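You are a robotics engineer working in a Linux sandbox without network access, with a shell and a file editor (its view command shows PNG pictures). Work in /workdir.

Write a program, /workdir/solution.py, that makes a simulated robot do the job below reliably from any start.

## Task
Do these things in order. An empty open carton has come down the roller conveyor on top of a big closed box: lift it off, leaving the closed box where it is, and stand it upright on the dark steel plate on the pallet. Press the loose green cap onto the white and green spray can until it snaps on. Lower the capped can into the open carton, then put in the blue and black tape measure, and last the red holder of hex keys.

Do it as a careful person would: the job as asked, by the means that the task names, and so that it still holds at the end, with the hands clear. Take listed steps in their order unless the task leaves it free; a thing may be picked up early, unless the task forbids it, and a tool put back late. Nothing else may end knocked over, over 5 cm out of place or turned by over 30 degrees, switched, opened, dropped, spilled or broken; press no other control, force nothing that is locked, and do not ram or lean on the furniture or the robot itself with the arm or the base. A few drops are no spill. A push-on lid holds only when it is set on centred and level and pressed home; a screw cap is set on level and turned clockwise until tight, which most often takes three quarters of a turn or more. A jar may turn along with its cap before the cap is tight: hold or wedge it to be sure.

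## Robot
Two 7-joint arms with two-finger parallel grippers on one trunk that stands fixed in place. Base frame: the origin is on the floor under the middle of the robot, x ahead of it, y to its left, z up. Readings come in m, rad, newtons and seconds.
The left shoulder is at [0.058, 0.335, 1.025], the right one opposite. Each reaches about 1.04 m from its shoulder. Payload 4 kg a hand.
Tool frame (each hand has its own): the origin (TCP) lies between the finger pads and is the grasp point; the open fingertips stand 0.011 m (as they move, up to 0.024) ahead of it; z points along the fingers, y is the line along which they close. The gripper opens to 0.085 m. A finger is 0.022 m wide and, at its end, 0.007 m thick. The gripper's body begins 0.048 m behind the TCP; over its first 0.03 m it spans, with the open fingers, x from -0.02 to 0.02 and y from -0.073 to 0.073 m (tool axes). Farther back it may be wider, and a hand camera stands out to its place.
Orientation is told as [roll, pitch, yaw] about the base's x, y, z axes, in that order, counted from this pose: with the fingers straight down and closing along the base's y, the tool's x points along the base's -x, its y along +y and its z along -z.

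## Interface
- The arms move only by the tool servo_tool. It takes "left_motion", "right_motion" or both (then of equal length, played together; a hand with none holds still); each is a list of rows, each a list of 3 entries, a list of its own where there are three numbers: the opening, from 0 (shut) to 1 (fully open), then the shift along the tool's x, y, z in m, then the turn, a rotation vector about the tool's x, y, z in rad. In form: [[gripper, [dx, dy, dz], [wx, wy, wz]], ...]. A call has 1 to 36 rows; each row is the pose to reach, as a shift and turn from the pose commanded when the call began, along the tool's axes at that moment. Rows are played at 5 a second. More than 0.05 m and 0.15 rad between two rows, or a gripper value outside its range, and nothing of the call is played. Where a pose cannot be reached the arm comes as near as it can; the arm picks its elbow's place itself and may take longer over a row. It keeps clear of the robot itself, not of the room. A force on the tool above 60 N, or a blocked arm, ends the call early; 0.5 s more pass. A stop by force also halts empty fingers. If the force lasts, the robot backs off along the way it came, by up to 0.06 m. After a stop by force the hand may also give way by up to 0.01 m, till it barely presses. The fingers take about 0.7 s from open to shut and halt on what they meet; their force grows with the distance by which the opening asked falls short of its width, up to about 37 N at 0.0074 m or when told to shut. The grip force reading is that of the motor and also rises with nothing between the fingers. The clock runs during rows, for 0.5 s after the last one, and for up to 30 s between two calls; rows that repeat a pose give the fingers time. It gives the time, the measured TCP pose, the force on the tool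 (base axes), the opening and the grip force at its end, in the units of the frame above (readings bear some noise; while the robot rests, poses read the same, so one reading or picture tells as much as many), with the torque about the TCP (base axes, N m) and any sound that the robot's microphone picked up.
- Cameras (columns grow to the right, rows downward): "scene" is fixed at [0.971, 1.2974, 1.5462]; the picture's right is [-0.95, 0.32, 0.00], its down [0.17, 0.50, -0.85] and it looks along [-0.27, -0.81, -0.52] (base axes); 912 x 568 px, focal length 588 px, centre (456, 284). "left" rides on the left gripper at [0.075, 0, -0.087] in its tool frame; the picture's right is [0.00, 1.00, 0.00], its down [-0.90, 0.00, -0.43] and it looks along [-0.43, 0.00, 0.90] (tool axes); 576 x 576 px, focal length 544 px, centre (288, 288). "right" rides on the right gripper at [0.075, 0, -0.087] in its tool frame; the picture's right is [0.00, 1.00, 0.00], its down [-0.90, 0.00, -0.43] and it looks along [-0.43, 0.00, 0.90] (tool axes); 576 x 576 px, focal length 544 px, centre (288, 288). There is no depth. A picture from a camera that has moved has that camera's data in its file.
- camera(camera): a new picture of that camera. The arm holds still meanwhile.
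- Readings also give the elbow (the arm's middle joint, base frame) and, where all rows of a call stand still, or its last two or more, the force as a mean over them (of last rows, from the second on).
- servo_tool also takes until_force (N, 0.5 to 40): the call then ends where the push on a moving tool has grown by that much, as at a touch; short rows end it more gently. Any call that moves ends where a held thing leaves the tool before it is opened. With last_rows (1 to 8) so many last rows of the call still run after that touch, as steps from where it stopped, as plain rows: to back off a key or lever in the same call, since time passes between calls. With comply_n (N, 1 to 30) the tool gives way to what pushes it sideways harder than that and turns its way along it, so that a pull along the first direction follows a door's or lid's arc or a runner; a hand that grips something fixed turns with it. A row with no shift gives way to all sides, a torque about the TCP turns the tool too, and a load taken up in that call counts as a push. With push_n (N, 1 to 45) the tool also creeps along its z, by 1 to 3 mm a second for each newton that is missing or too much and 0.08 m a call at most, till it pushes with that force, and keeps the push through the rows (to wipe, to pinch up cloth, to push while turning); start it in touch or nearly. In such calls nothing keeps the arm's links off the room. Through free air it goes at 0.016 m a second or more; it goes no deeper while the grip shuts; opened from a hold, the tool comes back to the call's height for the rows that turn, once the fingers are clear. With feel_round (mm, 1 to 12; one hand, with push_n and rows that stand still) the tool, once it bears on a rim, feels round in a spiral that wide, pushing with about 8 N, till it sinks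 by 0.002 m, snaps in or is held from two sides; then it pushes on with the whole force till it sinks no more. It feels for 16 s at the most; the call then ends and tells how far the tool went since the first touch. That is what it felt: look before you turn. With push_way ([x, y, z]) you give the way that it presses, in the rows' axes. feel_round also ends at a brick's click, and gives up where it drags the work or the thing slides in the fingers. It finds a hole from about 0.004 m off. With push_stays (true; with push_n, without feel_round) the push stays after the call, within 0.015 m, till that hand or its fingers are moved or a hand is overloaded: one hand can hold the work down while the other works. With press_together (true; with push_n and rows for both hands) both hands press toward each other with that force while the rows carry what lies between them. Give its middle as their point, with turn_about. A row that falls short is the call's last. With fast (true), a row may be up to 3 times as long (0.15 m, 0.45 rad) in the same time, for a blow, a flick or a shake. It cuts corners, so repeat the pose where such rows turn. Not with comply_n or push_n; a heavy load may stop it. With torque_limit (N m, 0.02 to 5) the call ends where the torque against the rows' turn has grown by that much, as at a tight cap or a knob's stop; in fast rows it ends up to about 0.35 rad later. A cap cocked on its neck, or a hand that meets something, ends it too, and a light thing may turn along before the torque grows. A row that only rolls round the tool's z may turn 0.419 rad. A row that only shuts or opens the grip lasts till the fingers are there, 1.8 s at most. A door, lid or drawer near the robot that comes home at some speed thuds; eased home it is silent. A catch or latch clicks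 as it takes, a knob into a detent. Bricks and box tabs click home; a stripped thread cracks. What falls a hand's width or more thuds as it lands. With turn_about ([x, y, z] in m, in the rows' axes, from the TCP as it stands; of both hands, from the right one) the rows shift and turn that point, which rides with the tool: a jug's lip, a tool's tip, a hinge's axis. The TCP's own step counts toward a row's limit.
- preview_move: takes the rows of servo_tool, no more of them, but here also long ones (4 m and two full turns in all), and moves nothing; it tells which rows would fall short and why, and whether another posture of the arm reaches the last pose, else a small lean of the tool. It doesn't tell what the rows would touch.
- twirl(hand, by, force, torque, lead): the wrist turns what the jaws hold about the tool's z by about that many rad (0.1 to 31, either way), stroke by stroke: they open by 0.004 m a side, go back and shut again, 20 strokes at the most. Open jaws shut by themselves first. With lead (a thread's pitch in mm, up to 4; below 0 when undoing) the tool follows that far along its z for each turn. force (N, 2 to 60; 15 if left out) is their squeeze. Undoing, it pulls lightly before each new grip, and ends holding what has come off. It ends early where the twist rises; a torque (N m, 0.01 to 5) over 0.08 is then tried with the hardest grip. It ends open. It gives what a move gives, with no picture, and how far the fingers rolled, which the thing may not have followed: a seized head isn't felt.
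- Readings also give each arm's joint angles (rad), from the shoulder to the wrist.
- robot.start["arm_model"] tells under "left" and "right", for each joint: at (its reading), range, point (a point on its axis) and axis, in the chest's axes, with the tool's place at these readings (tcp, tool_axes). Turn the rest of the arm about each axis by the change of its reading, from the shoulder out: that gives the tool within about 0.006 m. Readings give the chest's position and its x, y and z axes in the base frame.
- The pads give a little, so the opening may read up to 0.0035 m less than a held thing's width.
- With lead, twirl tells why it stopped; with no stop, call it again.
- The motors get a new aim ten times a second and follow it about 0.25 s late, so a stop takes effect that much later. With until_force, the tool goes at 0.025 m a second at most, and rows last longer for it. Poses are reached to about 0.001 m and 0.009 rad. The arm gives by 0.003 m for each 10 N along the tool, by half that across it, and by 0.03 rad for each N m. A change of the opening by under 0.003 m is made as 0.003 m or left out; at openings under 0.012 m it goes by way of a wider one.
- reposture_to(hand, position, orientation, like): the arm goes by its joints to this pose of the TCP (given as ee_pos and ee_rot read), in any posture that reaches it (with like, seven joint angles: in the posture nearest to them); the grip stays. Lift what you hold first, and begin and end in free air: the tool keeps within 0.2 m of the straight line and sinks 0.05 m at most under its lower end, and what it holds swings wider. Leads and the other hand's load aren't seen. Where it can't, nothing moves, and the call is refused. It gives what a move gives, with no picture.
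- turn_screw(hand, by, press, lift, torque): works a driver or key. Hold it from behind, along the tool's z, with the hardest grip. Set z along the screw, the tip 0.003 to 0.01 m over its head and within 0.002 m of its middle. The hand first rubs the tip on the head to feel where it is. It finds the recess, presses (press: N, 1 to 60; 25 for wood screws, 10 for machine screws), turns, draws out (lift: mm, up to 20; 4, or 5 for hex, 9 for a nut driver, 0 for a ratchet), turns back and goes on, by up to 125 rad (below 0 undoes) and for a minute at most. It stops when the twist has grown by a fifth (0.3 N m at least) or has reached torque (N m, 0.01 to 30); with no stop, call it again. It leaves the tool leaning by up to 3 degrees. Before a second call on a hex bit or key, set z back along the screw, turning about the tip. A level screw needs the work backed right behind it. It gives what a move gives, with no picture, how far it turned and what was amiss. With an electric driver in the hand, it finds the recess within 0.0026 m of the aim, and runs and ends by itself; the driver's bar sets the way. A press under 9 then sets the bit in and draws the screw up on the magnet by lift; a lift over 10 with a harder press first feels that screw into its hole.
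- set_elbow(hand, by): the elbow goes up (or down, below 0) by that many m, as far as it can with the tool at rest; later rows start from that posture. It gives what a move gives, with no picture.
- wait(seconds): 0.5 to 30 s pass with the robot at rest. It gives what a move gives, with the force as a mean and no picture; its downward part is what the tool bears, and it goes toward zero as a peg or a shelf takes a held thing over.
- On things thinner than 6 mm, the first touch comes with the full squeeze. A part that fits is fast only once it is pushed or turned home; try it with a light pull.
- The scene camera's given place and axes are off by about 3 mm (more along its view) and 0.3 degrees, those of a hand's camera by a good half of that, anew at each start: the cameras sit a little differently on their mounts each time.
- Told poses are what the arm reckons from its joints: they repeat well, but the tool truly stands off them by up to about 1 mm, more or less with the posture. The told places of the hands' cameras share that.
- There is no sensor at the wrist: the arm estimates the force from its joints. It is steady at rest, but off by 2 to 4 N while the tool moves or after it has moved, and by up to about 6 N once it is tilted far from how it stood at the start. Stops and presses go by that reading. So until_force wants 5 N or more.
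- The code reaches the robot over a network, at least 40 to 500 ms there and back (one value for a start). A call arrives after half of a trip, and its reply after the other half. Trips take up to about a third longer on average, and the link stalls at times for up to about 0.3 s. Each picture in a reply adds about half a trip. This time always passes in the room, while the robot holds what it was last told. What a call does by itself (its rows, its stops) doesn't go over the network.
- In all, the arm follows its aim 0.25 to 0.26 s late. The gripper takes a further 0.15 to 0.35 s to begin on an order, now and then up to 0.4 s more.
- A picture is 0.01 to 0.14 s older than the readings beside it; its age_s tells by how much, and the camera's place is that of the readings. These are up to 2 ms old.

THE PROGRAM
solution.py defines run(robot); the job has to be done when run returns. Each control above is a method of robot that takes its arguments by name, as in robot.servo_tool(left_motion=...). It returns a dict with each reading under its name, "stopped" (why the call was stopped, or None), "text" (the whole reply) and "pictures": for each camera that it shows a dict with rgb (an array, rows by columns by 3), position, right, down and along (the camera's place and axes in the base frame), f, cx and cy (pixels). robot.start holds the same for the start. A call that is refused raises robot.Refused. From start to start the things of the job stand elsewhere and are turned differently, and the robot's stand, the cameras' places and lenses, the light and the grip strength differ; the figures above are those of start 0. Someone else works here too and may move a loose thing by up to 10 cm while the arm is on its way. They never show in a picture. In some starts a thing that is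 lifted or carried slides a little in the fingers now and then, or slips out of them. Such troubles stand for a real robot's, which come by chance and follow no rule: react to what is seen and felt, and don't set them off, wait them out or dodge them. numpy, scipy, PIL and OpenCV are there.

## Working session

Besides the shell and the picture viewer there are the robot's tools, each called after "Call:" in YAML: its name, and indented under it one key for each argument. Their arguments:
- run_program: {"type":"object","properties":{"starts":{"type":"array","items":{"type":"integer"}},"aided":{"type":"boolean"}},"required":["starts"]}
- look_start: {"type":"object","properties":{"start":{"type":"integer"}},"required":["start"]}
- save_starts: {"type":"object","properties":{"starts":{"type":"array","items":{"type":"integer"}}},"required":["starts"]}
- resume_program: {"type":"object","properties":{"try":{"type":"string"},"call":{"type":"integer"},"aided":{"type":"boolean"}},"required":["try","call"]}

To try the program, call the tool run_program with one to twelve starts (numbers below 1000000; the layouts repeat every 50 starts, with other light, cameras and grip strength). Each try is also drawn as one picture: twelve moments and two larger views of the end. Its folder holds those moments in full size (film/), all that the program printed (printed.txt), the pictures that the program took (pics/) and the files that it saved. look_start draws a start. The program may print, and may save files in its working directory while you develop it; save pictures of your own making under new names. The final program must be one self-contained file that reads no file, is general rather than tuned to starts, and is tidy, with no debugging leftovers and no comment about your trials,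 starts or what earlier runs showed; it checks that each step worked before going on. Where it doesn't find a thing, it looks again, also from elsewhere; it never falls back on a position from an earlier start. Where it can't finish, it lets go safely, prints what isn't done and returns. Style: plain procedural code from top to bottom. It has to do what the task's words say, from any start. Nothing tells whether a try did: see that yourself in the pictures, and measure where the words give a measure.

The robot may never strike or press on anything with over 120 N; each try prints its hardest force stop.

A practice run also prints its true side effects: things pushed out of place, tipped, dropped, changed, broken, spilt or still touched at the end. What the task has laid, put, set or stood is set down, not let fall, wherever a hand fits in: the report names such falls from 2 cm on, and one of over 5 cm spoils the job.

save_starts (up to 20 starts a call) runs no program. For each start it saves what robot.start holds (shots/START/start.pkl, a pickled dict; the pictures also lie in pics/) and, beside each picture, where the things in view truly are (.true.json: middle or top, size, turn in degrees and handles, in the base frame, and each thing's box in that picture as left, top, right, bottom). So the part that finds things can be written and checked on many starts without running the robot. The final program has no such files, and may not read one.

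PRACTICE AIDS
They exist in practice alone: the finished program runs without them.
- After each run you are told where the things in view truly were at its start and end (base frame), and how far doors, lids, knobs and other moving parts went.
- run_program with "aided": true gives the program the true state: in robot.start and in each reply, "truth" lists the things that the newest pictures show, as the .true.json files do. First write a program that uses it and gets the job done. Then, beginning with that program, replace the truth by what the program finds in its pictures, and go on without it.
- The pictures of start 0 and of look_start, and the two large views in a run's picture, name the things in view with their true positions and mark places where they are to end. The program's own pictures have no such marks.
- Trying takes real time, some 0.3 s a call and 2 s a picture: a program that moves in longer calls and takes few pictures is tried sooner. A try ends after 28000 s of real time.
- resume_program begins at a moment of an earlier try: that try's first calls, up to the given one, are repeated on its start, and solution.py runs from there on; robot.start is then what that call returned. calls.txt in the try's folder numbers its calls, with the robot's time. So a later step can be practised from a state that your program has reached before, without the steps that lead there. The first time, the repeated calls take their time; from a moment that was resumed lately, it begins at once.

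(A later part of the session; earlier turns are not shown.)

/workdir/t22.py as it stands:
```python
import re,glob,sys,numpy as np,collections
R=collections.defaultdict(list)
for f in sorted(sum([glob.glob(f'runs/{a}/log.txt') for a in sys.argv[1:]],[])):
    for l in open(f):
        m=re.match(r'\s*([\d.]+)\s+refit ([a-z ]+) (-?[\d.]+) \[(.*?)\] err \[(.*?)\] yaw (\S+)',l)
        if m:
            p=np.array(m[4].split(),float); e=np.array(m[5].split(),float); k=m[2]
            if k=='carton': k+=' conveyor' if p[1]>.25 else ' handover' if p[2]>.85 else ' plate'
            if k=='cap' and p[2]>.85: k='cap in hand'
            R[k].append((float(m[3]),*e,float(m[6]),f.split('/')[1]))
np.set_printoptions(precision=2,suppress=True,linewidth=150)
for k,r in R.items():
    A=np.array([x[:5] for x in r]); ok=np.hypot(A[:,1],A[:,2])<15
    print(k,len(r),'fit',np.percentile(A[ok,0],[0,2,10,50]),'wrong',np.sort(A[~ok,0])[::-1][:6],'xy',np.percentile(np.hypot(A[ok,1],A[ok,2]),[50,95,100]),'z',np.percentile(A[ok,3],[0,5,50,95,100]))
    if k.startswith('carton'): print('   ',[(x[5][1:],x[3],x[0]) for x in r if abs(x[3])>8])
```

```bash
cd /workdir && ls && python3 t22.py '041*' 2>&1 | tail -30
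```

```text
build.sh
cal.py
cal2.py
e1.py
e2.py
e3.py
e4.py
e5.py
ed.py
ev.sh
exp1.py
exp2.py
exp3.py
exp4.py
lib.py
mkres.py
ml.sh
mon.py
mot.py
pics
runs
shots
sl.sh
solution.py
src
src_v1
src_v2
src_v3
src_v4
start0
t1.py
t10.py
t11.py
t12.py
t13.py
t14.py
t15.py
t16.py
t17.py
t18.py
t19.py
t2.py
t20.py
t21.py
t22.py
t23.py
t24.py
t25.py
t26.py
t27.py
t28.py
t3.py
t4.py
t5.py
t6.py
t7.py
t8.py
t9.py
tab.py
tm.py
tp.py
tp2.py
tr.py
ts.py
tv.py
tv2.py
v
x1.py
x2.py
z_drop.py
z_dropc.py
z_res.py
z_st.py
z_stop.py
carton conveyor 8 fit [0.46 0.46 0.46 0.47] wrong [] xy [ 4.26 10.84 12.13] z [-13.5  -13.12  -9.4   -0.47   3.  ]
    [('41_start33', np.float64(-10.2), 0.46), ('41_start46', np.float64(-12.4), 0.47), ('41_start5', np.float64(-8.1), 0.55), ('41_start62', np.float64(-8.6), 0.47), ('41_start70', np.float64(-13.5), 0.47), ('41_start84', np.float64(-10.4), 0.48)]
carton handover 8 fit [0.55 0.55 0.56 0.57] wrong [] xy [ 9.21 12.7  13.06] z [-0.9  -0.62  3.35 25.67 29.  ]
    [('41_start33', np.float64(19.5), 0.55), ('41_start46', np.float64(29.0), 0.56)]
```

```bash
cd /workdir && cat src/a_base.py src/b_see.py
```

```text
"""Moves an open carton from the conveyor to the steel plate, caps the spray can and packs the carton.

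Things are found by fitting their outlines to the hand cameras' pictures. A thing's pose is (x, y, z of its foot, yaw);
a tool pose is (point, axes). The left hand lifts the carton and hands it to the right hand, which does the rest.
"""
import cv2
import numpy as np
from scipy.spatial.transform import Rotation

UP = np.array([0.0, 0.0, 1.0])
LEVEL = np.array([1.0, 1.0, 0.0])
FINGERS_DOWN = np.diag([1.0, -1.0, -1.0])
SHOULDER = {"left": np.array([0.058, 0.335, 1.025]), "right": np.array([0.058, -0.335, 1.025])}
UPPER_ARM, FOREARM, WRIST_TO_TCP = 0.421, 0.314, 0.309
REACH = 0.724
CAMERA_AT = np.array([0.075, 0.0, -0.087])
CAMERA_PITCH = 0.444
FULL_OPENING = 0.085

CARTON = (0.304, 0.228, 0.18)
CAP_SEAT = 0.13
SIZES = {"carton": CARTON, "key holder": (0.105, 0.036, 0.028),
         "cap": (0.065, 0.065, 0.046), "upturned cap": (0.065, 0.065, 0.046), "lying cap": (0.046, 0.065, 0.065),
         "can": (0.066, 0.066, 0.162), "capped can": (0.066, 0.066, 0.176), "lying can": (0.176, 0.066, 0.066),
         "fallen can": (0.162, 0.066, 0.066), "righted can": (0.066, 0.066, 0.162),
         "tape": (0.072, 0.032, 0.067), "lying tape": (0.072, 0.067, 0.032)}
GOOD_FIT = {"carton": 0.31, "key holder": 0.3, "cap": 0.35, "upturned cap": 0.35, "lying cap": 0.35,
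            "can": 0.28, "capped can": 0.35, "lying can": 0.3, "fallen can": 0.33, "tape": 0.32, "lying tape": 0.34}
CAP_STATES = ("cap", "upturned cap", "lying cap")
CAN_STATES = ("can", "capped can", "fallen can")
MAP_CELL, MAP_HALF = 0.005, 220

# Foot heights to be searched, and where to look, as (degrees, distance) from the shoulder.
PLATE_HEIGHTS = np.arange(0.62, 0.87, 0.04)
CARTON_HEIGHTS = np.arange(0.7, 1.0, 0.03)
SURVEY_LOOKS = [(25, 0.65), (-5, 0.65), (-35, 0.6), (-65, 0.55)]
NEAR_LOOKS = [(-40, 0.35), (0, 0.4), (-80, 0.4)]
FAR_LOOKS = [(20, 0.9), (-5, 0.9), (-30, 0.9)]
CARTON_LOOKS = [(15, 0.82), (62, 0.58), (40, 0.7), (75, 0.45), (75, 0.75), (0, 0.65)]

HANDOVER = np.array([0.576, 0.0, 0.0])
CARRY_HEIGHT = 0.21
LEFT_WALL_TILTS, RIGHT_WALL_TILT = np.radians([30, 34, 38, 42]), np.radians(20)
TILTS, FAR_TILTS, SKEWS = (0, 8, 15, 22, 30, 38, 45), (15, 30, 38, 45, 52, 60, 68), (0, 20, 32, 44)
CAP_SQUEEZE, SQUEEZE, RAKE_OPENING = 0.006, 0.013, 0.03
ATTEMPTS = 10

# A quarter turn in the hand: what the thing becomes, and the tool's tilt as it takes it and as it sets it down.
TUMBLES = {"upturned cap": ("lying cap", 65, -25), "lying cap": ("cap", 65, -25), "fallen can": ("righted can", -10, 80)}

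state = {}
things = {}
held = {}


class Mishap(Exception):
    """A step went wrong and may be tried again."""


class NoRoom(Mishap):
    """There was no roomy way for the hand, or no clear view; the next try may pass closer to other things."""


# ---------------------------------------------------------------- geometry

def wrap(angle):
    return (angle + np.pi) % (2 * np.pi) - np.pi


def flat(angle):
    """Level unit vector that points along the angle."""
    return np.stack([np.cos(angle), np.sin(angle), np.zeros_like(angle)], -1)


def yawed(angle):
    return Rotation.from_rotvec(np.multiply.outer(angle, UP)).as_matrix()


def apart(first, second):
    """Level distance between points or poses."""
    return np.linalg.norm(first[..., :2] - second[..., :2], axis=-1)


def tool_axes(heading, tilt, cant=0.0):
    """Tool axes with the camera's side toward heading and the fingers tilted that way from straight down."""
    angles = np.stack(np.broadcast_arrays(heading, -np.asarray(tilt), cant), -1)
    return Rotation.from_euler("ZYX", angles).as_matrix() @ FINGERS_DOWN


def tool_angles(axes):
    heading, pitch, cant = Rotation.from_matrix(axes @ FINGERS_DOWN).as_euler("ZYX").T
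    return heading, -pitch, cant


def bearing(hand, point):
    offset = point - SHOULDER[hand]
    return np.arctan2(offset[..., 1], offset[..., 0])


def around(hand, degrees, radius, height):
    """The point at that bearing and distance from the shoulder."""
    return SHOULDER[hand] * LEVEL + np.asarray(radius)[..., None] * flat(np.radians(degrees)) + height * UP


def within_reach(hand, point, axes):
    """The point, drawn level toward the shoulder as far as the arm's length asks."""
    wrist = point - WRIST_TO_TCP * axes[..., 2] - SHOULDER[hand]
    radius = np.hypot(wrist[..., 0], wrist[..., 1])
    allowed = np.sqrt(np.maximum(REACH ** 2 - wrist[..., 2] ** 2, 0.01))
    return point - wrist * LEVEL * np.maximum(1 - allowed / radius, 0)[..., None]


def arm_shape(hand, point, axes):
    """Azimuth, shoulder lean, elbow bend, wrist bend and wrist roll with the elbow up, and the shoulder-to-wrist span."""
    wrist = point - WRIST_TO_TCP * axes[..., 2]
    offset = wrist - SHOULDER[hand]
    full_span = np.linalg.norm(offset, axis=-1)
    span = np.clip(full_span, 0.15, UPPER_ARM + FOREARM - 1e-4)
    azimuth = bearing(hand, wrist)
    lean = np.arccos(offset[..., 2] / full_span) - np.arccos((UPPER_ARM ** 2 + span ** 2 - FOREARM ** 2) / (2 * UPPER_ARM * span))
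    elbow_bend = np.arccos((span ** 2 - UPPER_ARM ** 2 - FOREARM ** 2) / (2 * UPPER_ARM * FOREARM))
    forearm = np.sin(lean + elbow_bend)[..., None] * flat(azimuth) + np.cos(lean + elbow_bend)[..., None] * UP
    wrist_bend = np.arccos(np.clip(np.sum(forearm * axes[..., 2], -1), -1, 1))
    return azimuth, lean, elbow_bend, wrist_bend, wrap(tool_angles(axes)[0] - azimuth), full_span


def ease(hand, point, axes):
    """How comfortably the arm holds a tool pose: 1 at best, below 0 if it cannot."""
    _, lean, elbow_bend, wrist_bend, roll, span = arm_shape(hand, point, axes)
    margins = [(REACH - span) / 0.04, (2.45 - elbow_bend) / 0.2, (2.0 - wrist_bend) / 0.12, (2.3 - abs(roll)) / 0.7,
               0.3 + 2.5 * np.maximum(lean, 0)]
    return np.minimum(np.min(margins, 0), 1)


def overlook(hand, target, distance):
    """An easy tool pose whose camera looks down at the target from that distance."""
    dip, swing = np.radians(np.mgrid[50:116:3, -45:46:15]).reshape(2, -1)
    heading = bearing(hand, target) + swing
    axes = tool_axes(heading, np.pi / 2 - dip + CAMERA_PITCH)
    points = target - distance * (np.cos(dip)[:, None] * flat(heading) - np.sin(dip)[:, None] * UP) - axes @ CAMERA_AT
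    best = np.argmax(ease(hand, points, axes) - 0.5 * abs(dip - 1.5) - 0.5 * abs(swing))
    return within_reach(hand, points[best], axes[best]), axes[best]


# ---------------------------------------------------------------- moving

def tool_pose(hand):
    reading = state["reading"]
    turn = Rotation.from_euler("xyz", reading[hand + "_ee_rot"]).as_matrix()
    return np.array(reading[hand + "_ee_pos"]), turn @ np.diag([-1.0, 1.0, -1.0])


def is_empty(hand):
    return state["reading"][hand + "_grip_width"] < 0.004 or state["reading"][hand + "_finger_force"] < 3


def command(control, **arguments):
    """Calls a control of the robot, heeds the cap's sounds and a slip, and tells why the call stopped, if it did."""
    reading = state["reading"] = getattr(state["robot"], control)(**arguments)
    sound = str(reading.get("heard"))
    state["cap on"] = ("snap" in sound or state["cap on"]) and "pop" not in sound
    for side, name in held.items():
        if name and is_empty(side) and control != "wait":
            command("wait", seconds=1.0)
        elif name and is_empty(side):
            held[side], state["fell"] = None, True
            things[name][:2] = tool_pose(side)[0][:2]
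            raise Mishap(f"The {name} slipped out of the {side} hand.")
        elif name in ("capped can", "lying can") and "pop" in sound:
            held[side] = "cap" if name == "capped can" else "fallen can"
            things[held[side]] = things.pop(name)
            raise Mishap("The cap came off the can.")
    return reading["stopped"]


def send(hand, steps, **options):
    """Plays (shift, turn) steps at the hand's present opening."""
    rows = [[state["opening"][hand] / FULL_OPENING, list(map(float, shift)), list(map(float, turn))] for shift, turn in steps]
    return command("servo_tool", **{hand + "_motion": rows}, **options)


def grip(hand, opening):
    """Drives the fingers toward the opening and gives the width that they reach."""
    held[hand] = None
    if state["opening"][hand] != min(opening, FULL_OPENING):
        state["opening"][hand] = min(opening, FULL_OPENING)
        send(hand, [(np.zeros(3), np.zeros(3))])
    return state["reading"][hand + "_grip_width"]


def leg(hand, start, end, speed):
    """Poses from start to end, one a row; long ways swing round the shoulder, and a load rises slowly at arm's length."""
    ends = []
    for point, axes in (start, end):
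        heading, tilt, cant = tool_angles(axes)
        azimuth = bearing(hand, point)
        ends.append(np.array([azimuth, apart(point, SHOULDER[hand]), point[2], wrap(heading - azimuth), tilt, cant]))
    if abs(ends[0][3]) > 2.6:
        last_joint = state["reading"][hand + "_joint angles"][6] * (1 if hand == "right" else -1)
        ends[0][3] = last_joint + wrap(ends[0][3] - last_joint)
    share = np.linspace(0, 1, 200)[:, None]
    azimuth, radius, height, roll, tilt, cant = (ends[0] * (1 - share) + ends[1] * share).T
    points = SHOULDER[hand] * LEVEL + radius[:, None] * flat(azimuth) + height[:, None] * UP
    if abs(ends[1][0] - ends[0][0]) < 0.6:
        points = start[0] * (1 - share) + end[0] * share
    axes = tool_axes(azimuth + roll, tilt, cant)
    points = within_reach(hand, points, axes)
    turns = Rotation.from_matrix(axes[:-1].transpose(0, 2, 1) @ axes[1:]).magnitude()
    effort = np.maximum(np.linalg.norm(np.diff(points, axis=0), axis=1) / 0.044, turns / 0.132) / speed
    if held[hand]:
        climb = np.interp(apart(points[1:], SHOULDER[hand]), [0.7, 0.85], [0.044, 0.007])
        effort = np.maximum(effort, np.diff(points[:, 2]) / climb)
    effort = np.concatenate([[0], np.cumsum(effort)])
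    count = max(1, int(np.ceil(effort[-1])))
    picks = np.searchsorted(effort, effort[-1] * np.arange(1, count) / count)
    return [(points[i], axes[i]) for i in [*picks, -1]]


def is_at(hand, pose):
    point, axes = tool_pose(hand)
    return np.linalg.norm(point - pose[0]) < 0.006 and Rotation.from_matrix(pose[1].T @ axes).magnitude() < 0.06


def play(hand, poses):
    """Plays poses from where the tool is; tells whether it got to the last one."""
    origin, frame = tool_pose(hand)
    stopped = send(hand, [((point - origin) @ frame, Rotation.from_matrix(frame.T @ axes).as_rotvec()) for point, axes in poses])
    if stopped:
        raise Mishap(f"The {hand} arm {stopped}.")
    if not is_at(hand, poses[-1]):
        command("wait", seconds=1.5)
    return is_at(hand, poses[-1])


def move(hand, *waypoints, speed=1.0):
    """Takes the tool through the waypoints, all in free air."""
    poses = [tool_pose(hand)]
    for waypoint in waypoints:
        poses += leg(hand, poses[-1], waypoint, speed)
    for first in range(1, len(poses), 35):
        part = poses[first:first + 35]
        lead_in = leg(hand, tool_pose(hand), part[0], 1.1)[:-1]
        if not play(hand, lead_in + part) and not play(hand, leg(hand, tool_pose(hand), part[-1], 0.3)[:36]):
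            raise Mishap(f"The {hand} arm fell short.")


def swing(hand, pose):
    """Goes to a pose high in free air and takes up the elbow-up posture there."""
    azimuth, lean, elbow_bend, wrist_bend, roll, _ = map(float, arm_shape(hand, *pose))
    side = 1 if hand == "right" else -1
    turn = Rotation.from_matrix(pose[1] @ np.diag([-1.0, 1.0, -1.0])).as_euler("xyz")
    try:
        command("reposture_to", hand=hand, position=pose[0].tolist(), orientation=turn.tolist(),
                like=[side * azimuth, lean, 0, elbow_bend, 0, wrist_bend, side * roll])
    except state["robot"].Refused:
        move(hand, pose)


def slide(hand, shift, step=0.005, **options):
    """Shifts the tool straight, by that step a row, and tells why it stopped early, if it did."""
    count = max(1, int(np.ceil(np.linalg.norm(shift) / step)))
    stride = shift @ tool_pose(hand)[1] / count
    for first in range(0, count, 36):
        stopped = send(hand, [(stride * row, np.zeros(3)) for row in range(1, min(36, count - first) + 1)], **options)
        if stopped:
            return stopped
    return None


def lower(hand, height, slack=0.052):
    """Lowers a load until it rests; tells whether the tool is then at that height, or higher by what it may have slid."""
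    slide(hand, min(height + 0.012 - tool_pose(hand)[0][2], 0) * UP, until_force=7)
    rests = slide(hand, -0.066 * UP, step=0.002, until_force=5) if tool_pose(hand)[0][2] < height + slack else None
    return rests is not None


# ---------------------------------------------------------------- seeing

def ring(radius, height):
    return radius * flat(np.linspace(0, 2 * np.pi, 24, endpoint=False)) + height * UP


def rectangle(length, width, height):
    return np.array([[length, width, 0], [-length, width, 0], [-length, -width, 0], [length, -width, 0]]) / 2 + height * UP


def tape_flank(offset):
    """One side of the tape measure: a flat foot under a round back."""
    arch = [[0.0355 * np.cos(angle), offset, 0.035 + 0.036 * np.sin(angle)] for angle in np.linspace(0, np.pi, 9)]
    return np.array(arch + [[-0.033, offset, 0.0], [0.033, offset, 0.0]])


def tape_face(height):
    """The flat side of the lying tape measure."""
    arch = [[0.0335 * np.cos(angle), 0.002 + 0.0315 * np.sin(angle), height] for angle in np.linspace(0, np.pi, 9)]
    return np.array(arch + [[-0.036, -0.0335, height], [0.036, -0.0335, height]])


# Each look has outlines (points whose silhouette should lie on edges) and the colour shares inside the first one.
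CAP_BODY = np.vstack([ring(0.0325, 0.0), ring(0.0325, 0.043), ring(0.029, 0.046)])
CAN_BODY = np.vstack([ring(0.033, 0.0), ring(0.033, 0.124), ring(0.0085, 0.161)])
HOLDER_SIDE = np.vstack([rectangle(0.104, 0.005, 0.006), rectangle(0.104, 0.005, 0.027)])
LOOKS = {
    "carton": ([rectangle(0.305, 0.228, 0.182), rectangle(0.317, 0.239, 0.182)], {"brown": 0.95}),
    "cap": ([CAP_BODY], {"green": 0.8}),
    "upturned cap": ([CAP_BODY], {"green": 0.8}),
    "lying cap": ([np.vstack([ring(0.0325, -0.022), ring(0.0325, 0.022)])[:, ::-1] + 0.0325 * UP], {"green": 0.8}),
    "can": ([CAN_BODY, ring(0.0325, 0.126), ring(0.013, 0.15)], {"pale": 0.45}),
    "capped can": ([CAP_BODY + CAP_SEAT * UP], {"green": 0.8}),
    "lying can": ([np.vstack([ring(0.033, -0.088), ring(0.033, 0.087)])[:, ::-1] + 0.033 * UP], {"green": 0.15, "pale": 0.2}),
    "fallen can": ([CAN_BODY[:, ::-1] + [-0.081, 0, 0.033]], {"pale": 0.45, "green": 0.035}),
    "tape": ([np.vstack([tape_flank(-0.015), tape_flank(0.015)])], {"blue": 0.04, "drab": 0.4}),
    "lying tape": ([np.vstack([tape_face(0.002), tape_face(0.03)]), ring(0.027, 0.033) + [0, 0.0025, 0]], {"blue": 0.15}),
    "key holder": ([np.vstack([rectangle(0.1, 0.038, 0.0), rectangle(0.105, 0.035, 0.026)]),
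                    HOLDER_SIDE + [0, 0.0155, 0], HOLDER_SIDE - [0, 0.0155, 0]], {"red": 0.25}),
}
FINGER_TINT = np.array([-0.06, 0.0, 0.06])
SAMPLES = 64
SUPPORT = np.exp(2j * np.pi * (np.arange(24) + 0.37) / 24)


def colour_cast(picture):
    """A hand camera's tint, in logs of red, green and blue, read off the faces of the open fingers."""
    rows, columns = (np.indices(picture["rgb"].shape[:2]) - np.array([picture["cy"], picture["cx"]])[:, None, None]) / picture["f"]
    faces = picture["rgb"][(abs(rows - 0.35) < 0.07) & (abs(abs(columns) - 0.435) < 0.015)]
    tint = np.median(np.log(faces + 6.0), 0)
    return (tint - tint.mean() - FINGER_TINT).astype(np.float32)


def study(picture, cast=0.0, fingers_from=None):
    """Adds the colour maps and the part not hidden by the fingers to a picture."""
    rgb = cv2.GaussianBlur(picture["rgb"].astype(np.float32), (0, 0), 0.8) + 6
    red, green, blue = (np.log(rgb) - cast).transpose(2, 0, 1)
    light, warmth = (red + green + blue) / 3, red - blue
    vividness = np.maximum(np.maximum(red, green), blue) - np.minimum(np.minimum(red, green), blue)
    rows, columns = np.indices(light.shape)
    clear = (rows > 3) & (columns > 3) & (rows < rows.max() - 3) & (columns < columns.max() - 3)
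    if fingers_from is not None:
        clear &= (rows - picture["cy"] < 0.08 * picture["f"]) | (abs(columns - picture["cx"]) < fingers_from * picture["f"])
    colours = {"green": (green - red > 0.15) & (green - blue > 0.08),
               "red": (red - green > 0.3) & (abs(green - blue) < 0.3),
               "blue": (warmth < -0.45) & (blue - green > 0.22),
               "brown": (warmth > 0.22) & (green - blue > 0.08) & (abs(red - green - 0.15) < 0.2),
               "drab": (abs(warmth - 0.05) < 0.1) & (light < np.log(150)),
               "pale": (vividness < 0.25) & (light > np.log(105))}
    tones = np.dstack([light, 2 * warmth, 2 * (green - light)])
    return dict(picture, clear=clear.astype(np.float32), colours=colours, tones=tones, layers={})


def beyond_load(view):
    """The view without the part that a thing between the fingers hides."""
    clear = view["clear"].copy()
    clear[int(view["cy"] - 0.11 * view["f"]):, int(view["cx"] - 0.33 * view["f"]):int(view["cx"] + 0.33 * view["f"])] = 0
    return dict(view, clear=clear, layers={})


def slopes(tones, blur):
    """Steps in the tones as complex numbers, without the broad shading that glare makes."""
    smooth = cv2.GaussianBlur(tones, (0, 0), blur) - cv2.GaussianBlur(tones, (0, 0), 4 * blur)
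    return (cv2.Sobel(smooth, -1, 1, 0) + 1j * cv2.Sobel(smooth, -1, 0, 1)) * blur / 3


def layers(view, colours, blur):
    """Stack of the clear part, the edges (as doubled angles, weighted by how they stand out) and the named colours."""
    key = (blur, *colours)
    if key not in view["layers"]:
        slope = slopes(view["tones"], blur)
        energy = (abs(slope) ** 2).sum(-1)
        edges = (slope ** 2).sum(-1) / (energy + cv2.GaussianBlur(energy, (0, 0), 3 * blur) + 0.06 ** 2)
        shares = [cv2.GaussianBlur(view["colours"][colour].astype(np.float32), (0, 0), blur) for colour in colours]
        stack = np.dstack([np.ones_like(energy), edges.real, edges.imag] + shares) * view["clear"][..., None]
        view["layers"] = {key: stack.astype(np.float32)}
    return view["layers"][key]


def project(view, points):
    """Pixels as complex numbers: column + i row."""
    offset = points - view["position"]
    depth = np.maximum(offset @ view["along"], 0.02)
    return view["cx"] + 1j * view["cy"] + view["f"] * (offset @ view["right"] + 1j * (offset @ view["down"])) / depth


def lookup(stack, pixels):
    columns, rows = (np.clip(part - 0.5, -2, 2000).astype(np.float32) for part in (pixels.real, pixels.imag))
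    return cv2.remap(stack, columns, rows, cv2.INTER_LINEAR)


def silhouette(view, points, poses):
    """Evenly spread pixels round the outline of the points at each pose (x, y, z, yaw), and its directions there."""
    pixels = project(view, points @ yawed(poses[:, 3]).transpose(0, 2, 1) + poses[:, None, :3])
    corners = np.take_along_axis(pixels, (pixels[..., None] * SUPPORT.conj()).real.argmax(1), 1)
    sides = np.roll(corners, -1, 1) - corners + 1e-6
    shares = (abs(sides) / abs(sides).sum(1, keepdims=True)).ravel()
    ends, marks = np.cumsum(shares), (np.arange(len(poses) * SAMPLES) + 0.5) / SAMPLES
    index = np.searchsorted(ends, marks)
    side = sides.ravel()[index]
    samples = corners.ravel()[index] + side * (1 - (ends[index] - marks) / shares[index])
    return samples.reshape(-1, SAMPLES), (side / abs(side)).reshape(-1, SAMPLES)


def agreement(views, name, poses, blur, least):
    """How well the look fits the views at each pose, from 0 to about 0.7.

    blur is the tolerance in metres; the fit counts for less where under the least share of the outline is in sight.
    """
    outlines, colours = LOOKS[name]
    inward = np.sqrt((np.arange(SAMPLES) * 0.618) % 1) * 0.95
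    fit = seen = inside = 0
    for view in views:
        distance = np.linalg.norm(poses[:, :3].mean(0) + outlines[0].mean(0) - view["position"])
        stack = layers(view, colours, float(np.clip(np.round(blur * view["f"] / distance), 1, 8)))
        for outline in outlines:
            samples, direction = silhouette(view, outline, poses)
            values = lookup(stack, samples)
            fit = fit - ((values[..., 1] + 1j * values[..., 2]) * direction.conj() ** 2).real.mean(1) / len(outlines)
            seen = seen + values[..., 0].mean(1) / len(outlines)
            if outline is outlines[0]:
                middle = samples.mean(1, keepdims=True)
                inside = inside + lookup(stack, middle + inward * (samples - middle)).mean(1)
    shares = inside[:, 3:] / (inside[:, :1] + 1e-6) / list(colours.values())
    return fit / np.maximum(seen, least) * np.minimum(shares, 1).min(1) ** 2


def polish(views, name, poses, spread, blur, least=0.8, rounds=12):
    """Climbs from each pose to the best fit near it; spread is the first step for x, y, z and yaw."""
    dice = np.random.default_rng(0)
    for step in range(rounds):
        shifts = dice.normal(size=(len(poses), 40, 4)) * np.array(spread) * 0.78 ** step
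        shifts[:, 0] = 0
        sight = poses[:, :3] + LOOKS[name][0][0].mean(0) - views[0]["position"]
        shifts[..., :2] += shifts[..., 2:3] * (sight[:, :2] / sight[:, 2:])[:, None]
        trials = poses[:, None] + shifts
        scores = agreement(views, name, trials.reshape(-1, 4), blur, least).reshape(len(poses), -1)
        poses = trials[np.arange(len(poses)), scores.argmax(1)]
    return poses, scores.max(1)


def candidates(view, name, heights, allowed):
    """Poses at which the view shows the look's colours."""
    outlines, colours = LOOKS[name]
    length, width, _ = SIZES[name]
    middle = outlines[0].mean(0)
    rows, columns = np.mgrid[2:view["clear"].shape[0]:5, 2:view["clear"].shape[1]:5].reshape(2, -1)
    rays = view["along"] + (np.outer(columns - view["cx"], view["right"]) + np.outer(rows - view["cy"], view["down"])) / view["f"]
    points = []
    for height in heights:
        depth = (height + middle[2] - view["position"][2]) / np.minimum(rays[:, 2], -0.1)
        feet = view["position"] + depth[:, None] * rays - middle
        usable = (depth > 0.05) & (view["clear"][rows, columns] > 0) & allowed(feet)
        if usable.any():
            window = int(0.7 * np.sqrt(length * width) * view["f"] / np.median(depth[usable])) + 1
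            shares = [cv2.blur(view["colours"][colour].astype(np.float32), (window, window))[rows, columns] / share
                      for colour, share in colours.items()]
            points.append(feet[usable & (np.min(shares, 0) > 0.7)])
    points = np.vstack(points + [np.zeros((0, 3))])
    points = points[np.unique(np.round(points / max(0.005, length / 16)), axis=0, return_index=True)[1]]
    lopsided = abs(middle[:2]).max() > 0.001
    yaws = np.arange(0, np.pi * (1 + lopsided), np.pi / 14) if length != width else [0.0]
    return np.array([[*point, yaw] for point in points for yaw in yaws]).reshape(-1, 4)


def detect(view, name, heights, allowed):
    """The best pose of a thing whose foot is at one of the heights and at an allowed point, and its fit."""
    poses = candidates(view, name, heights, allowed)
    if len(poses) == 0:
        return None, 0.0
    length, width, _ = SIZES[name]
    coarse = max(0.0035, length / 25)
    scores = np.concatenate([agreement([view], name, part, coarse, 0.8) for part in np.array_split(poses, len(poses) // 2000 + 1)])
    spread = np.array([coarse, coarse, np.ptp(heights) / len(heights) / 2, 0.1 * (length != width)])
    poses = poses[np.argsort(-scores)]
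    distinct = np.unique(np.round(poses / [3 * coarse, 3 * coarse, 0.03, 0.4]), axis=0, return_index=True)[1]
    poses, scores = polish([view], name, poses[np.sort(distinct)[:20]], spread, coarse / 2, rounds=6)
    poses, scores = polish([view], name, poses[np.argsort(-scores)[:8]], spread / 3, 0.001)
    scores *= abs(poses[:, 2] - np.mean(heights)) <= np.ptp(heights) / 2 + 0.015
    return poses[scores.argmax()], scores.max()


def is_hollow(view, pose):
    """Whether a standing cap shows its dark inside within a bright rim, and not its top."""
    rings = np.array([ring(radius, SIZES["cap"][2]) for radius in np.arange(0.008, 0.0345, 0.001)]) + pose[:3]
    green = lookup(view["rgb"].astype(np.float32), project(view, rings)) @ [-0.5, 1, -0.5]
    return np.median(green[-6:].max(0)) > 1.35 * np.median(green[:-8])


def has_green_foot(view, pose):
    """Whether a fallen can shows its green band at the end that the pose takes for its foot."""
    ridge = pose[:3] + np.outer(np.arange(-0.085, -0.06, 0.002), flat(pose[3])) + 0.06 * UP
    return lookup(view["colours"]["green"].astype(np.float32), project(view, ridge[None])).max() > 0.5


def bare_steel(views, spot):
    """Map round a spot on the plate: how far each cell lies inside the smooth surface that reaches to that spot."""
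    rows, columns = np.mgrid[-MAP_HALF:MAP_HALF, -MAP_HALF:MAP_HALF] * MAP_CELL
    seen = rough = False
    for view in views:
        unscratched = study({"rgb": cv2.medianBlur(view["rgb"], 9)})["tones"]
        steps = cv2.dilate(np.linalg.norm(slopes(unscratched, 1.5), axis=-1).astype(np.float32), np.ones((5, 5)))
        values = lookup(np.dstack([view["clear"], steps]), project(view, spot + np.dstack([columns, rows, 0 * rows])))
        clear = cv2.erode(values[..., 0], np.ones((5, 5))) > 0.99
        seen, rough = seen | clear, rough | (clear & (values[..., 1] > 0.07))
    _, specks, facts, _ = cv2.connectedComponentsWithStats(rough.astype(np.uint8))
    rough &= facts[specks, cv2.CC_STAT_AREA] * MAP_CELL ** 2 > 0.035 ** 2
    room = cv2.distanceTransform((seen & ~rough).astype(np.uint8), cv2.DIST_L2, 5) * MAP_CELL
    _, regions = cv2.connectedComponents((room > 0.025).astype(np.uint8))
    sizes = np.bincount(regions.ravel())
    nearby = np.unique(regions[(np.hypot(rows, columns) < 0.3) & (regions > 0)])
    return room * (regions == nearby[sizes[nearby].argmax()])
```

```bash
cd /workdir && cat src/c_plan.py; wc -l src/*
```

```text
# ---------------------------------------------------------------- planning

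def hand_balls(opening):
    """Balls (x, y, z, radius) in the tool frame that cover the fingers, the gripper, its camera and the wrist."""
    half = opening / 2
    fingers = [[x, side * y, z, radius] for side in (1, -1) for x, y, z, radius in (
        (0.005, half + 0.004, 0.012, 0.007), (-0.005, half + 0.004, 0.012, 0.007), (0, half + 0.006, -0.008, 0.012),
        (0, half + 0.014, -0.032, 0.016), (0, 0.04 + 0.3 * half, -0.067, 0.021))]
    body = [[0, 0, -0.07, 0.028], [0.078, 0, -0.098, 0.033]] + [[0, 0, z, 0.048] for z in (-0.12, -0.17, -0.22, -0.28)]
    return np.array(fingers + body)


def clearance(centres, radii, ignore):
    """Least gap between each set of balls and the known things, other than those to be ignored."""
    least = np.full(len(centres), 0.2)
    for name, pose in things.items():
        if name not in ignore:
            length, width, height = SIZES[name]
            corner = width / 2 if length == width else 0.0
            local = (centres - pose[:3]) @ yawed(pose[3])
            beyond = abs(local[..., :2]) - [length / 2 - corner, width / 2 - corner]
            gap = np.linalg.norm(np.maximum(beyond, 0), axis=-1) + np.minimum(beyond.max(-1), 0) - corner
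            if name == "carton":
                gap = np.maximum(-gap - 0.006, gap - 0.024)
            least = np.minimum(least, (np.hypot(np.maximum(gap, 0), np.maximum(local[..., 2] - height, 0)) - radii).min(1))
    return least


def hold_height(name, tilt):
    """Height of the grasp point over the thing's foot."""
    length, width, height = SIZES[name]
    if name.startswith(("lying", "upturned", "fallen", "righted")):
        return max(height / 2, 0.024)
    return max(height - 0.02 + (0.016 * tilt if length == width else 0), 0.029)


def approach_opening(name):
    return min(SIZES[name][1] + 0.034, FULL_OPENING)


def hang(name):
    """How far under the TCP a thing's foot is once the thing has slid down to the fingertips."""
    return SIZES[name][2] + 0.02


def free_height(name):
    """Tool height at which the hand, with that thing in it or with none, passes over everything on the plate."""
    return state["plate"] + CARTON[2] + 0.018 + (hang(name) if name else 0.052)


def way_in(name, poses, tilt, loaded):
    """The tool's axes and its points at a thing's poses, just before them and up in free air."""
    axes = tool_axes(poses[..., 3], tilt)
    goal = poses[..., :3] + hold_height(name, tilt) * UP
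    top = free_height(name if loaded else None)
    if loaded:
        ready = goal + np.where(in_carton(poses), top - goal[..., 2], 0.045)[..., None] * UP
    else:
        ready = goal - 0.075 * axes[..., 2]
    above = within_reach("right", ready + np.maximum(top - ready[..., 2:], 0) * UP, axes)
    return axes, goal, ready, above


def bulk(name, axes, loaded):
    """Offsets from the TCP and radii of balls that cover the hand at each of the axes, and the foot of its load."""
    length, width, _ = SIZES[name]
    balls = hand_balls(width + 0.014 if loaded else approach_opening(name))
    offsets, radii = balls[:, :3] @ axes.transpose(0, 2, 1), balls[:, 3]
    if not loaded:
        return offsets, radii
    along = np.linspace(-1, 1, 5)[:, None] * max(length / 2 - 0.3 * width, 0) * (length != width)
    load = along * np.cross(UP, axes[:, :, 1])[:, None] + (width / 2 - hang(name)) * UP
    return np.concatenate([offsets, load], 1), np.append(radii, [width / 2] * 5)


def merit(name, poses, tilt, loaded, ignore=()):
    """How safely the right hand gets to a thing at each pose, with or without that thing: 1 at best, below 0 not at all."""
    axes, goal, ready, above = way_in(name, poses, tilt, loaded)
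    offsets, radii = bulk(name, axes, loaded)
    path = [start + share * (end - start) for start, end in ((goal, ready), (ready, above)) for share in (0, 0.33, 0.67)]
    gap = np.min([clearance(point[:, None] + offsets, radii, (name, *ignore)) for point in path], 0)
    comfort = np.min([ease("right", goal, axes), ease("right", ready, axes) + 0.2, ease("right", above, axes) + 0.6], 0)
    return np.minimum(comfort, (gap - state["least gap"]) / 0.013) - 0.03 * abs(wrap(poses[:, 3] - bearing("right", goal)))


def ways_to_hold(name, skew=0.0):
    """Offsets from a thing's pose to where the jaws may take it: square to its sides, or skewed and toward its near end."""
    length, width, _ = SIZES[name]
    if abs(length - width) < 0.01:
        return np.outer(np.arange(0, 2 * np.pi, np.pi / 12 if length == width else np.pi / 2), [0, 0, 0, 1])
    turn = skew if width < FULL_OPENING / 2 else skew / 6
    shift = np.sin(skew) * max(length - width, 0) / 2 * flat(things[name][3])
    return np.array([[*-shift, turn], [*-shift, -turn], [*shift, np.pi + turn], [*shift, np.pi - turn]])


def in_carton(poses):
    if "carton" not in things:
        return np.zeros(poses.shape[:-1], bool)
    local = (poses[..., :3] - things["carton"][:3]) @ yawed(things["carton"][3])
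    return (abs(local[..., :2]) < np.array(CARTON[:2]) / 2).all(-1)


def carton_places(name):
    """Poses on the carton's floor, and a liking for those that leave the most room for what is still to come."""
    carton = things["carton"]
    along, across, turn = np.mgrid[-0.105:0.106:0.0075, -0.0675:0.068:0.0075, 0:2 * np.pi:np.pi / 4].reshape(3, -1)
    points = carton[:3] + np.stack([along, across, 0 * along + 0.006], -1) @ yawed(carton[3]).T
    poses = np.column_stack([points, carton[3] + turn])
    packed = [pose for other, pose in things.items() if other not in (name, "carton") and in_carton(pose)]
    if len(packed) == 0:
        return poses, 30 * (abs(along) + abs(across) - (SIZES[name][0] - SIZES[name][1]) * abs(np.cos(turn)))
    if len(packed) == 1:
        merits = merit("key holder", poses, 0.0, True, [name])
        offsets = poses[merits > merits.max() - 0.5, :3] - points[:, None]
        lengthwise = np.clip(np.sum(offsets * flat(poses[:, 3:]), -1, keepdims=True), -0.02, 0.02)
        return poses, 70 * np.minimum(np.linalg.norm(offsets - lengthwise * flat(poses[:, 3:]), axis=-1).max(1), 0.09)
    return poses, 0 * along


def best_place(name, places, tilt, ignore=()):
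    """The best of the places for a thing held at that tilt, and its merit."""
    poses, liking = places
    merits = merit(name, poses, tilt, True, ignore)
    for blocked in state["blocked"]:
        merits *= np.clip(apart(poses, blocked) / 0.08, 0.1, 1)
    best = np.argmax(np.where(merits >= merits.max() - 0.45 * abs(merits.max()), merits + liking, -np.inf))
    return poses[best], merits[best]


def best_hold(name, places, tilts, skews=(0,), ignore=()):
    """The hold and tool tilt that suit both the thing and a place for it, and the lesser of the two merits."""
    options = [(-1, None, 0, -1)]
    for tilt in np.radians(tilts):
        for skew in np.radians(skews):
            holds = ways_to_hold(name, skew)
            merits = np.minimum(merit(name, things[name] + holds, tilt, False), merit(name, things[name] + holds, tilt, True) + 0.3)
            if merits.max() > 0:
                worth = min(merits.max(), best_place(name, places, tilt, ignore)[1])
                options.append((worth * (1 - 0.7 * tilt) * (1 - skew), holds[merits.argmax()], tilt, worth))
    return max(options, key=lambda option: option[0])[1:]


def cap_seats():
    return things["can"] + [0, 0, CAP_SEAT, 0] + ways_to_hold("can"), 0.0


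def near_places(name, widest_turn=0.6):
    """Poses on bare steel within easy reach, and a liking for those close to where the thing is."""
    degrees, radius, turn = np.mgrid[-80:45:3.0, 0.5:0.71:0.025, -widest_turn:widest_turn:5j].reshape(3, -1)
    poses = np.column_stack([around("right", degrees, radius, state["plate"]), np.radians(degrees) + turn])
    usable = (steel_margin(poses[:, :3]) > 0.05) & ~in_carton(poses) & (clearance(poses[:, None, :3], 0.08, [name]) > 0)
    return poses[usable], (-2 * apart(poses, things[name]) - 4 * abs(radius - 0.6) - 0.3 * abs(turn))[usable]


def rake_way(name):
    """Tool axes and points that take the fingertips over a far thing, down behind it and back with it; None if there are none."""
    pose, height = things[name], SIZES[name][2]
    tilt, turn, beyond, lift = np.mgrid[0.35:1.11:0.15, -0.6:0.61:0.2, 0.03:0.13:0.005, 0.02:0.07:0.005].reshape(4, -1)
    heading = bearing("right", pose[:3]) + turn
    axes, pull = tool_axes(heading, tilt), -0.12 * flat(heading)
    behind = pose[:3] + beyond[:, None] * flat(heading) + lift[:, None] * UP
    over, end = behind + height * UP, behind + pull
    balls = hand_balls(RAKE_OPENING)
    offsets = balls[:, :3] @ axes.transpose(0, 2, 1)
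    gaps = [clearance(behind[:, None] + offsets, balls[:, 3], []), clearance(end[:, None] + offsets, balls[:, 3], [name]),
            clearance((pose[:3] + pull)[:, None], SIZES[name][0] / 2, [name])]
    hook = height - 0.008 - (lift + 0.019 * axes[:, 2, 2])
    margins = np.min([ease("right", behind, axes) / 20, ease("right", over, axes) / 20, hook, np.min(gaps, 0) - 0.004], 0)
    best = np.argmax(np.where(margins > 0, np.minimum(margins, 0.006) - 0.005 * tilt - 0.005 * abs(turn), -np.inf))
    return (axes[best], over[best], behind[best], end[best]) if margins[best] > 0 else None


def steel_margin(points):
    """How far each point lies inside the bare part of the plate."""
    centre, margins = state["steel"]
    cells = np.clip(np.round((points - centre)[..., :2] / MAP_CELL).astype(int) + MAP_HALF, 0, 2 * MAP_HALF - 1)
    return margins[cells[..., 1], cells[..., 0]]


def wall_hold(hand, carton, tilt):
    """Tool pose astride the middle of a wall: the short one behind the carton's yaw, or the long one to its right."""
    heading, reach_in = (carton[..., 3] - np.pi / 2, CARTON[0] / 2) if hand == "left" else (carton[..., 3], CARTON[1] / 2)
    depth = min(0.024, 0.048 * np.cos(tilt) - 0.02 * np.sin(tilt) - 0.01)
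    return carton[..., :3] + (reach_in + 0.004) * flat(heading - np.pi / 2) + (CARTON[2] - depth) * UP, tool_axes(heading, tilt)


def stand_margins(poses, ignore):
    """At each pose of the carton: the ease of holding it, how far it is inside the bare steel and how far from other things."""
    grid = np.array([[x, y, 0] for x in np.linspace(-1, 1, 7) for y in np.linspace(-1, 1, 5)])
    foot, flaps = (poses[:, None, :3] + grid * (np.array(CARTON) / 2 + flare) @ yawed(poses[:, 3]).transpose(0, 2, 1)
                   for flare in (0.0, 0.022))
    point, axes = wall_hold("right", poses, RIGHT_WALL_TILT)
    comfort = np.minimum(ease("right", point, axes), ease("right", point + 0.2 * UP, axes) + 0.3)
    return comfort, steel_margin(foot).min(1), clearance(flaps, 0.0, ignore)


def carton_stand():
    """A pose for the carton on bare steel, clear of the other things and within easy reach."""
    degrees, radius, heading = np.mgrid[-85:40:2.0, 0.44:0.8:0.02, -np.pi:np.pi:np.pi / 18].reshape(3, -1)
    poses = np.column_stack([around("right", degrees, radius, state["plate"]), heading])
    poses = poses[steel_margin(poses[:, :3]) > CARTON[1] / 2 + 0.02]
    if len(poses) > 0:
        comfort, inside, gap = stand_margins(poses, ["carton"])
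        worth = np.min([comfort, (inside - 0.048) / 0.03, (gap - 0.035) / 0.055], 0)
        liking = np.minimum(inside, 0.11) - 4 * abs(apart(poses, SHOULDER["right"]) - 0.54)
        best = np.argmax(np.where(worth > 0, worth + liking, -np.inf))
        if worth[best] > 0:
            return poses[best]
    raise Mishap("There is no free place for the carton on the plate.")


def nearest_wall(spot):
    """How far a spot lies outside the carton's nearest wall, and that wall's outward direction."""
    frame = yawed(things["carton"][3])
    local = (spot[:3] - things["carton"][:3]) @ frame
    beyond = abs(local[:2]) - np.array(CARTON[:2]) / 2
    return beyond.max(), np.sign(local[beyond.argmax()]) * frame[:, beyond.argmax()]


def carton_retreat(outward, ignore):
    """The carton's pose, turned to the long wall to be held, and a shift that draws it back from the outward direction."""
    back, aside, turn = np.mgrid[0.03:0.091:0.01, -0.15:0.151:0.03, 0:np.pi:2j].reshape(3, -1)
    shifts = np.outer(aside, np.cross(UP, outward)) - np.outer(back, outward)
    starts = things["carton"] + np.outer(turn, [0, 0, 0, 1])
    ends = starts + np.column_stack([shifts, 0 * turn])
    point, axes = wall_hold("right", starts, RIGHT_WALL_TILT)
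    balls = hand_balls(0.06)
    hand_gap = clearance(point[:, None] + balls[:, :3] @ axes.transpose(0, 2, 1), balls[:, 3], ["carton"])
    comfort, inside, gap = stand_margins(ends, ignore)
    worth = np.min([comfort, ease("right", point, axes), hand_gap / 0.01, (inside - 0.008) / 0.02, (gap - 0.01) / 0.055], 0)
    liking = 50 * back - 3 * abs(aside) - 4 * abs(apart(ends, SHOULDER["right"]) - 0.54)
    best = np.argmax(np.where(worth > 0, worth + liking, -np.inf))
    if worth[best] <= 0:
        raise NoRoom("The carton has nowhere to give way to.")
    return starts[best], shifts[best]
  274 src/a_base.py
  234 src/b_see.py
  237 src/c_plan.py
  569 src/d_job.py
   49 src/z_dev.py
 1363 total
```

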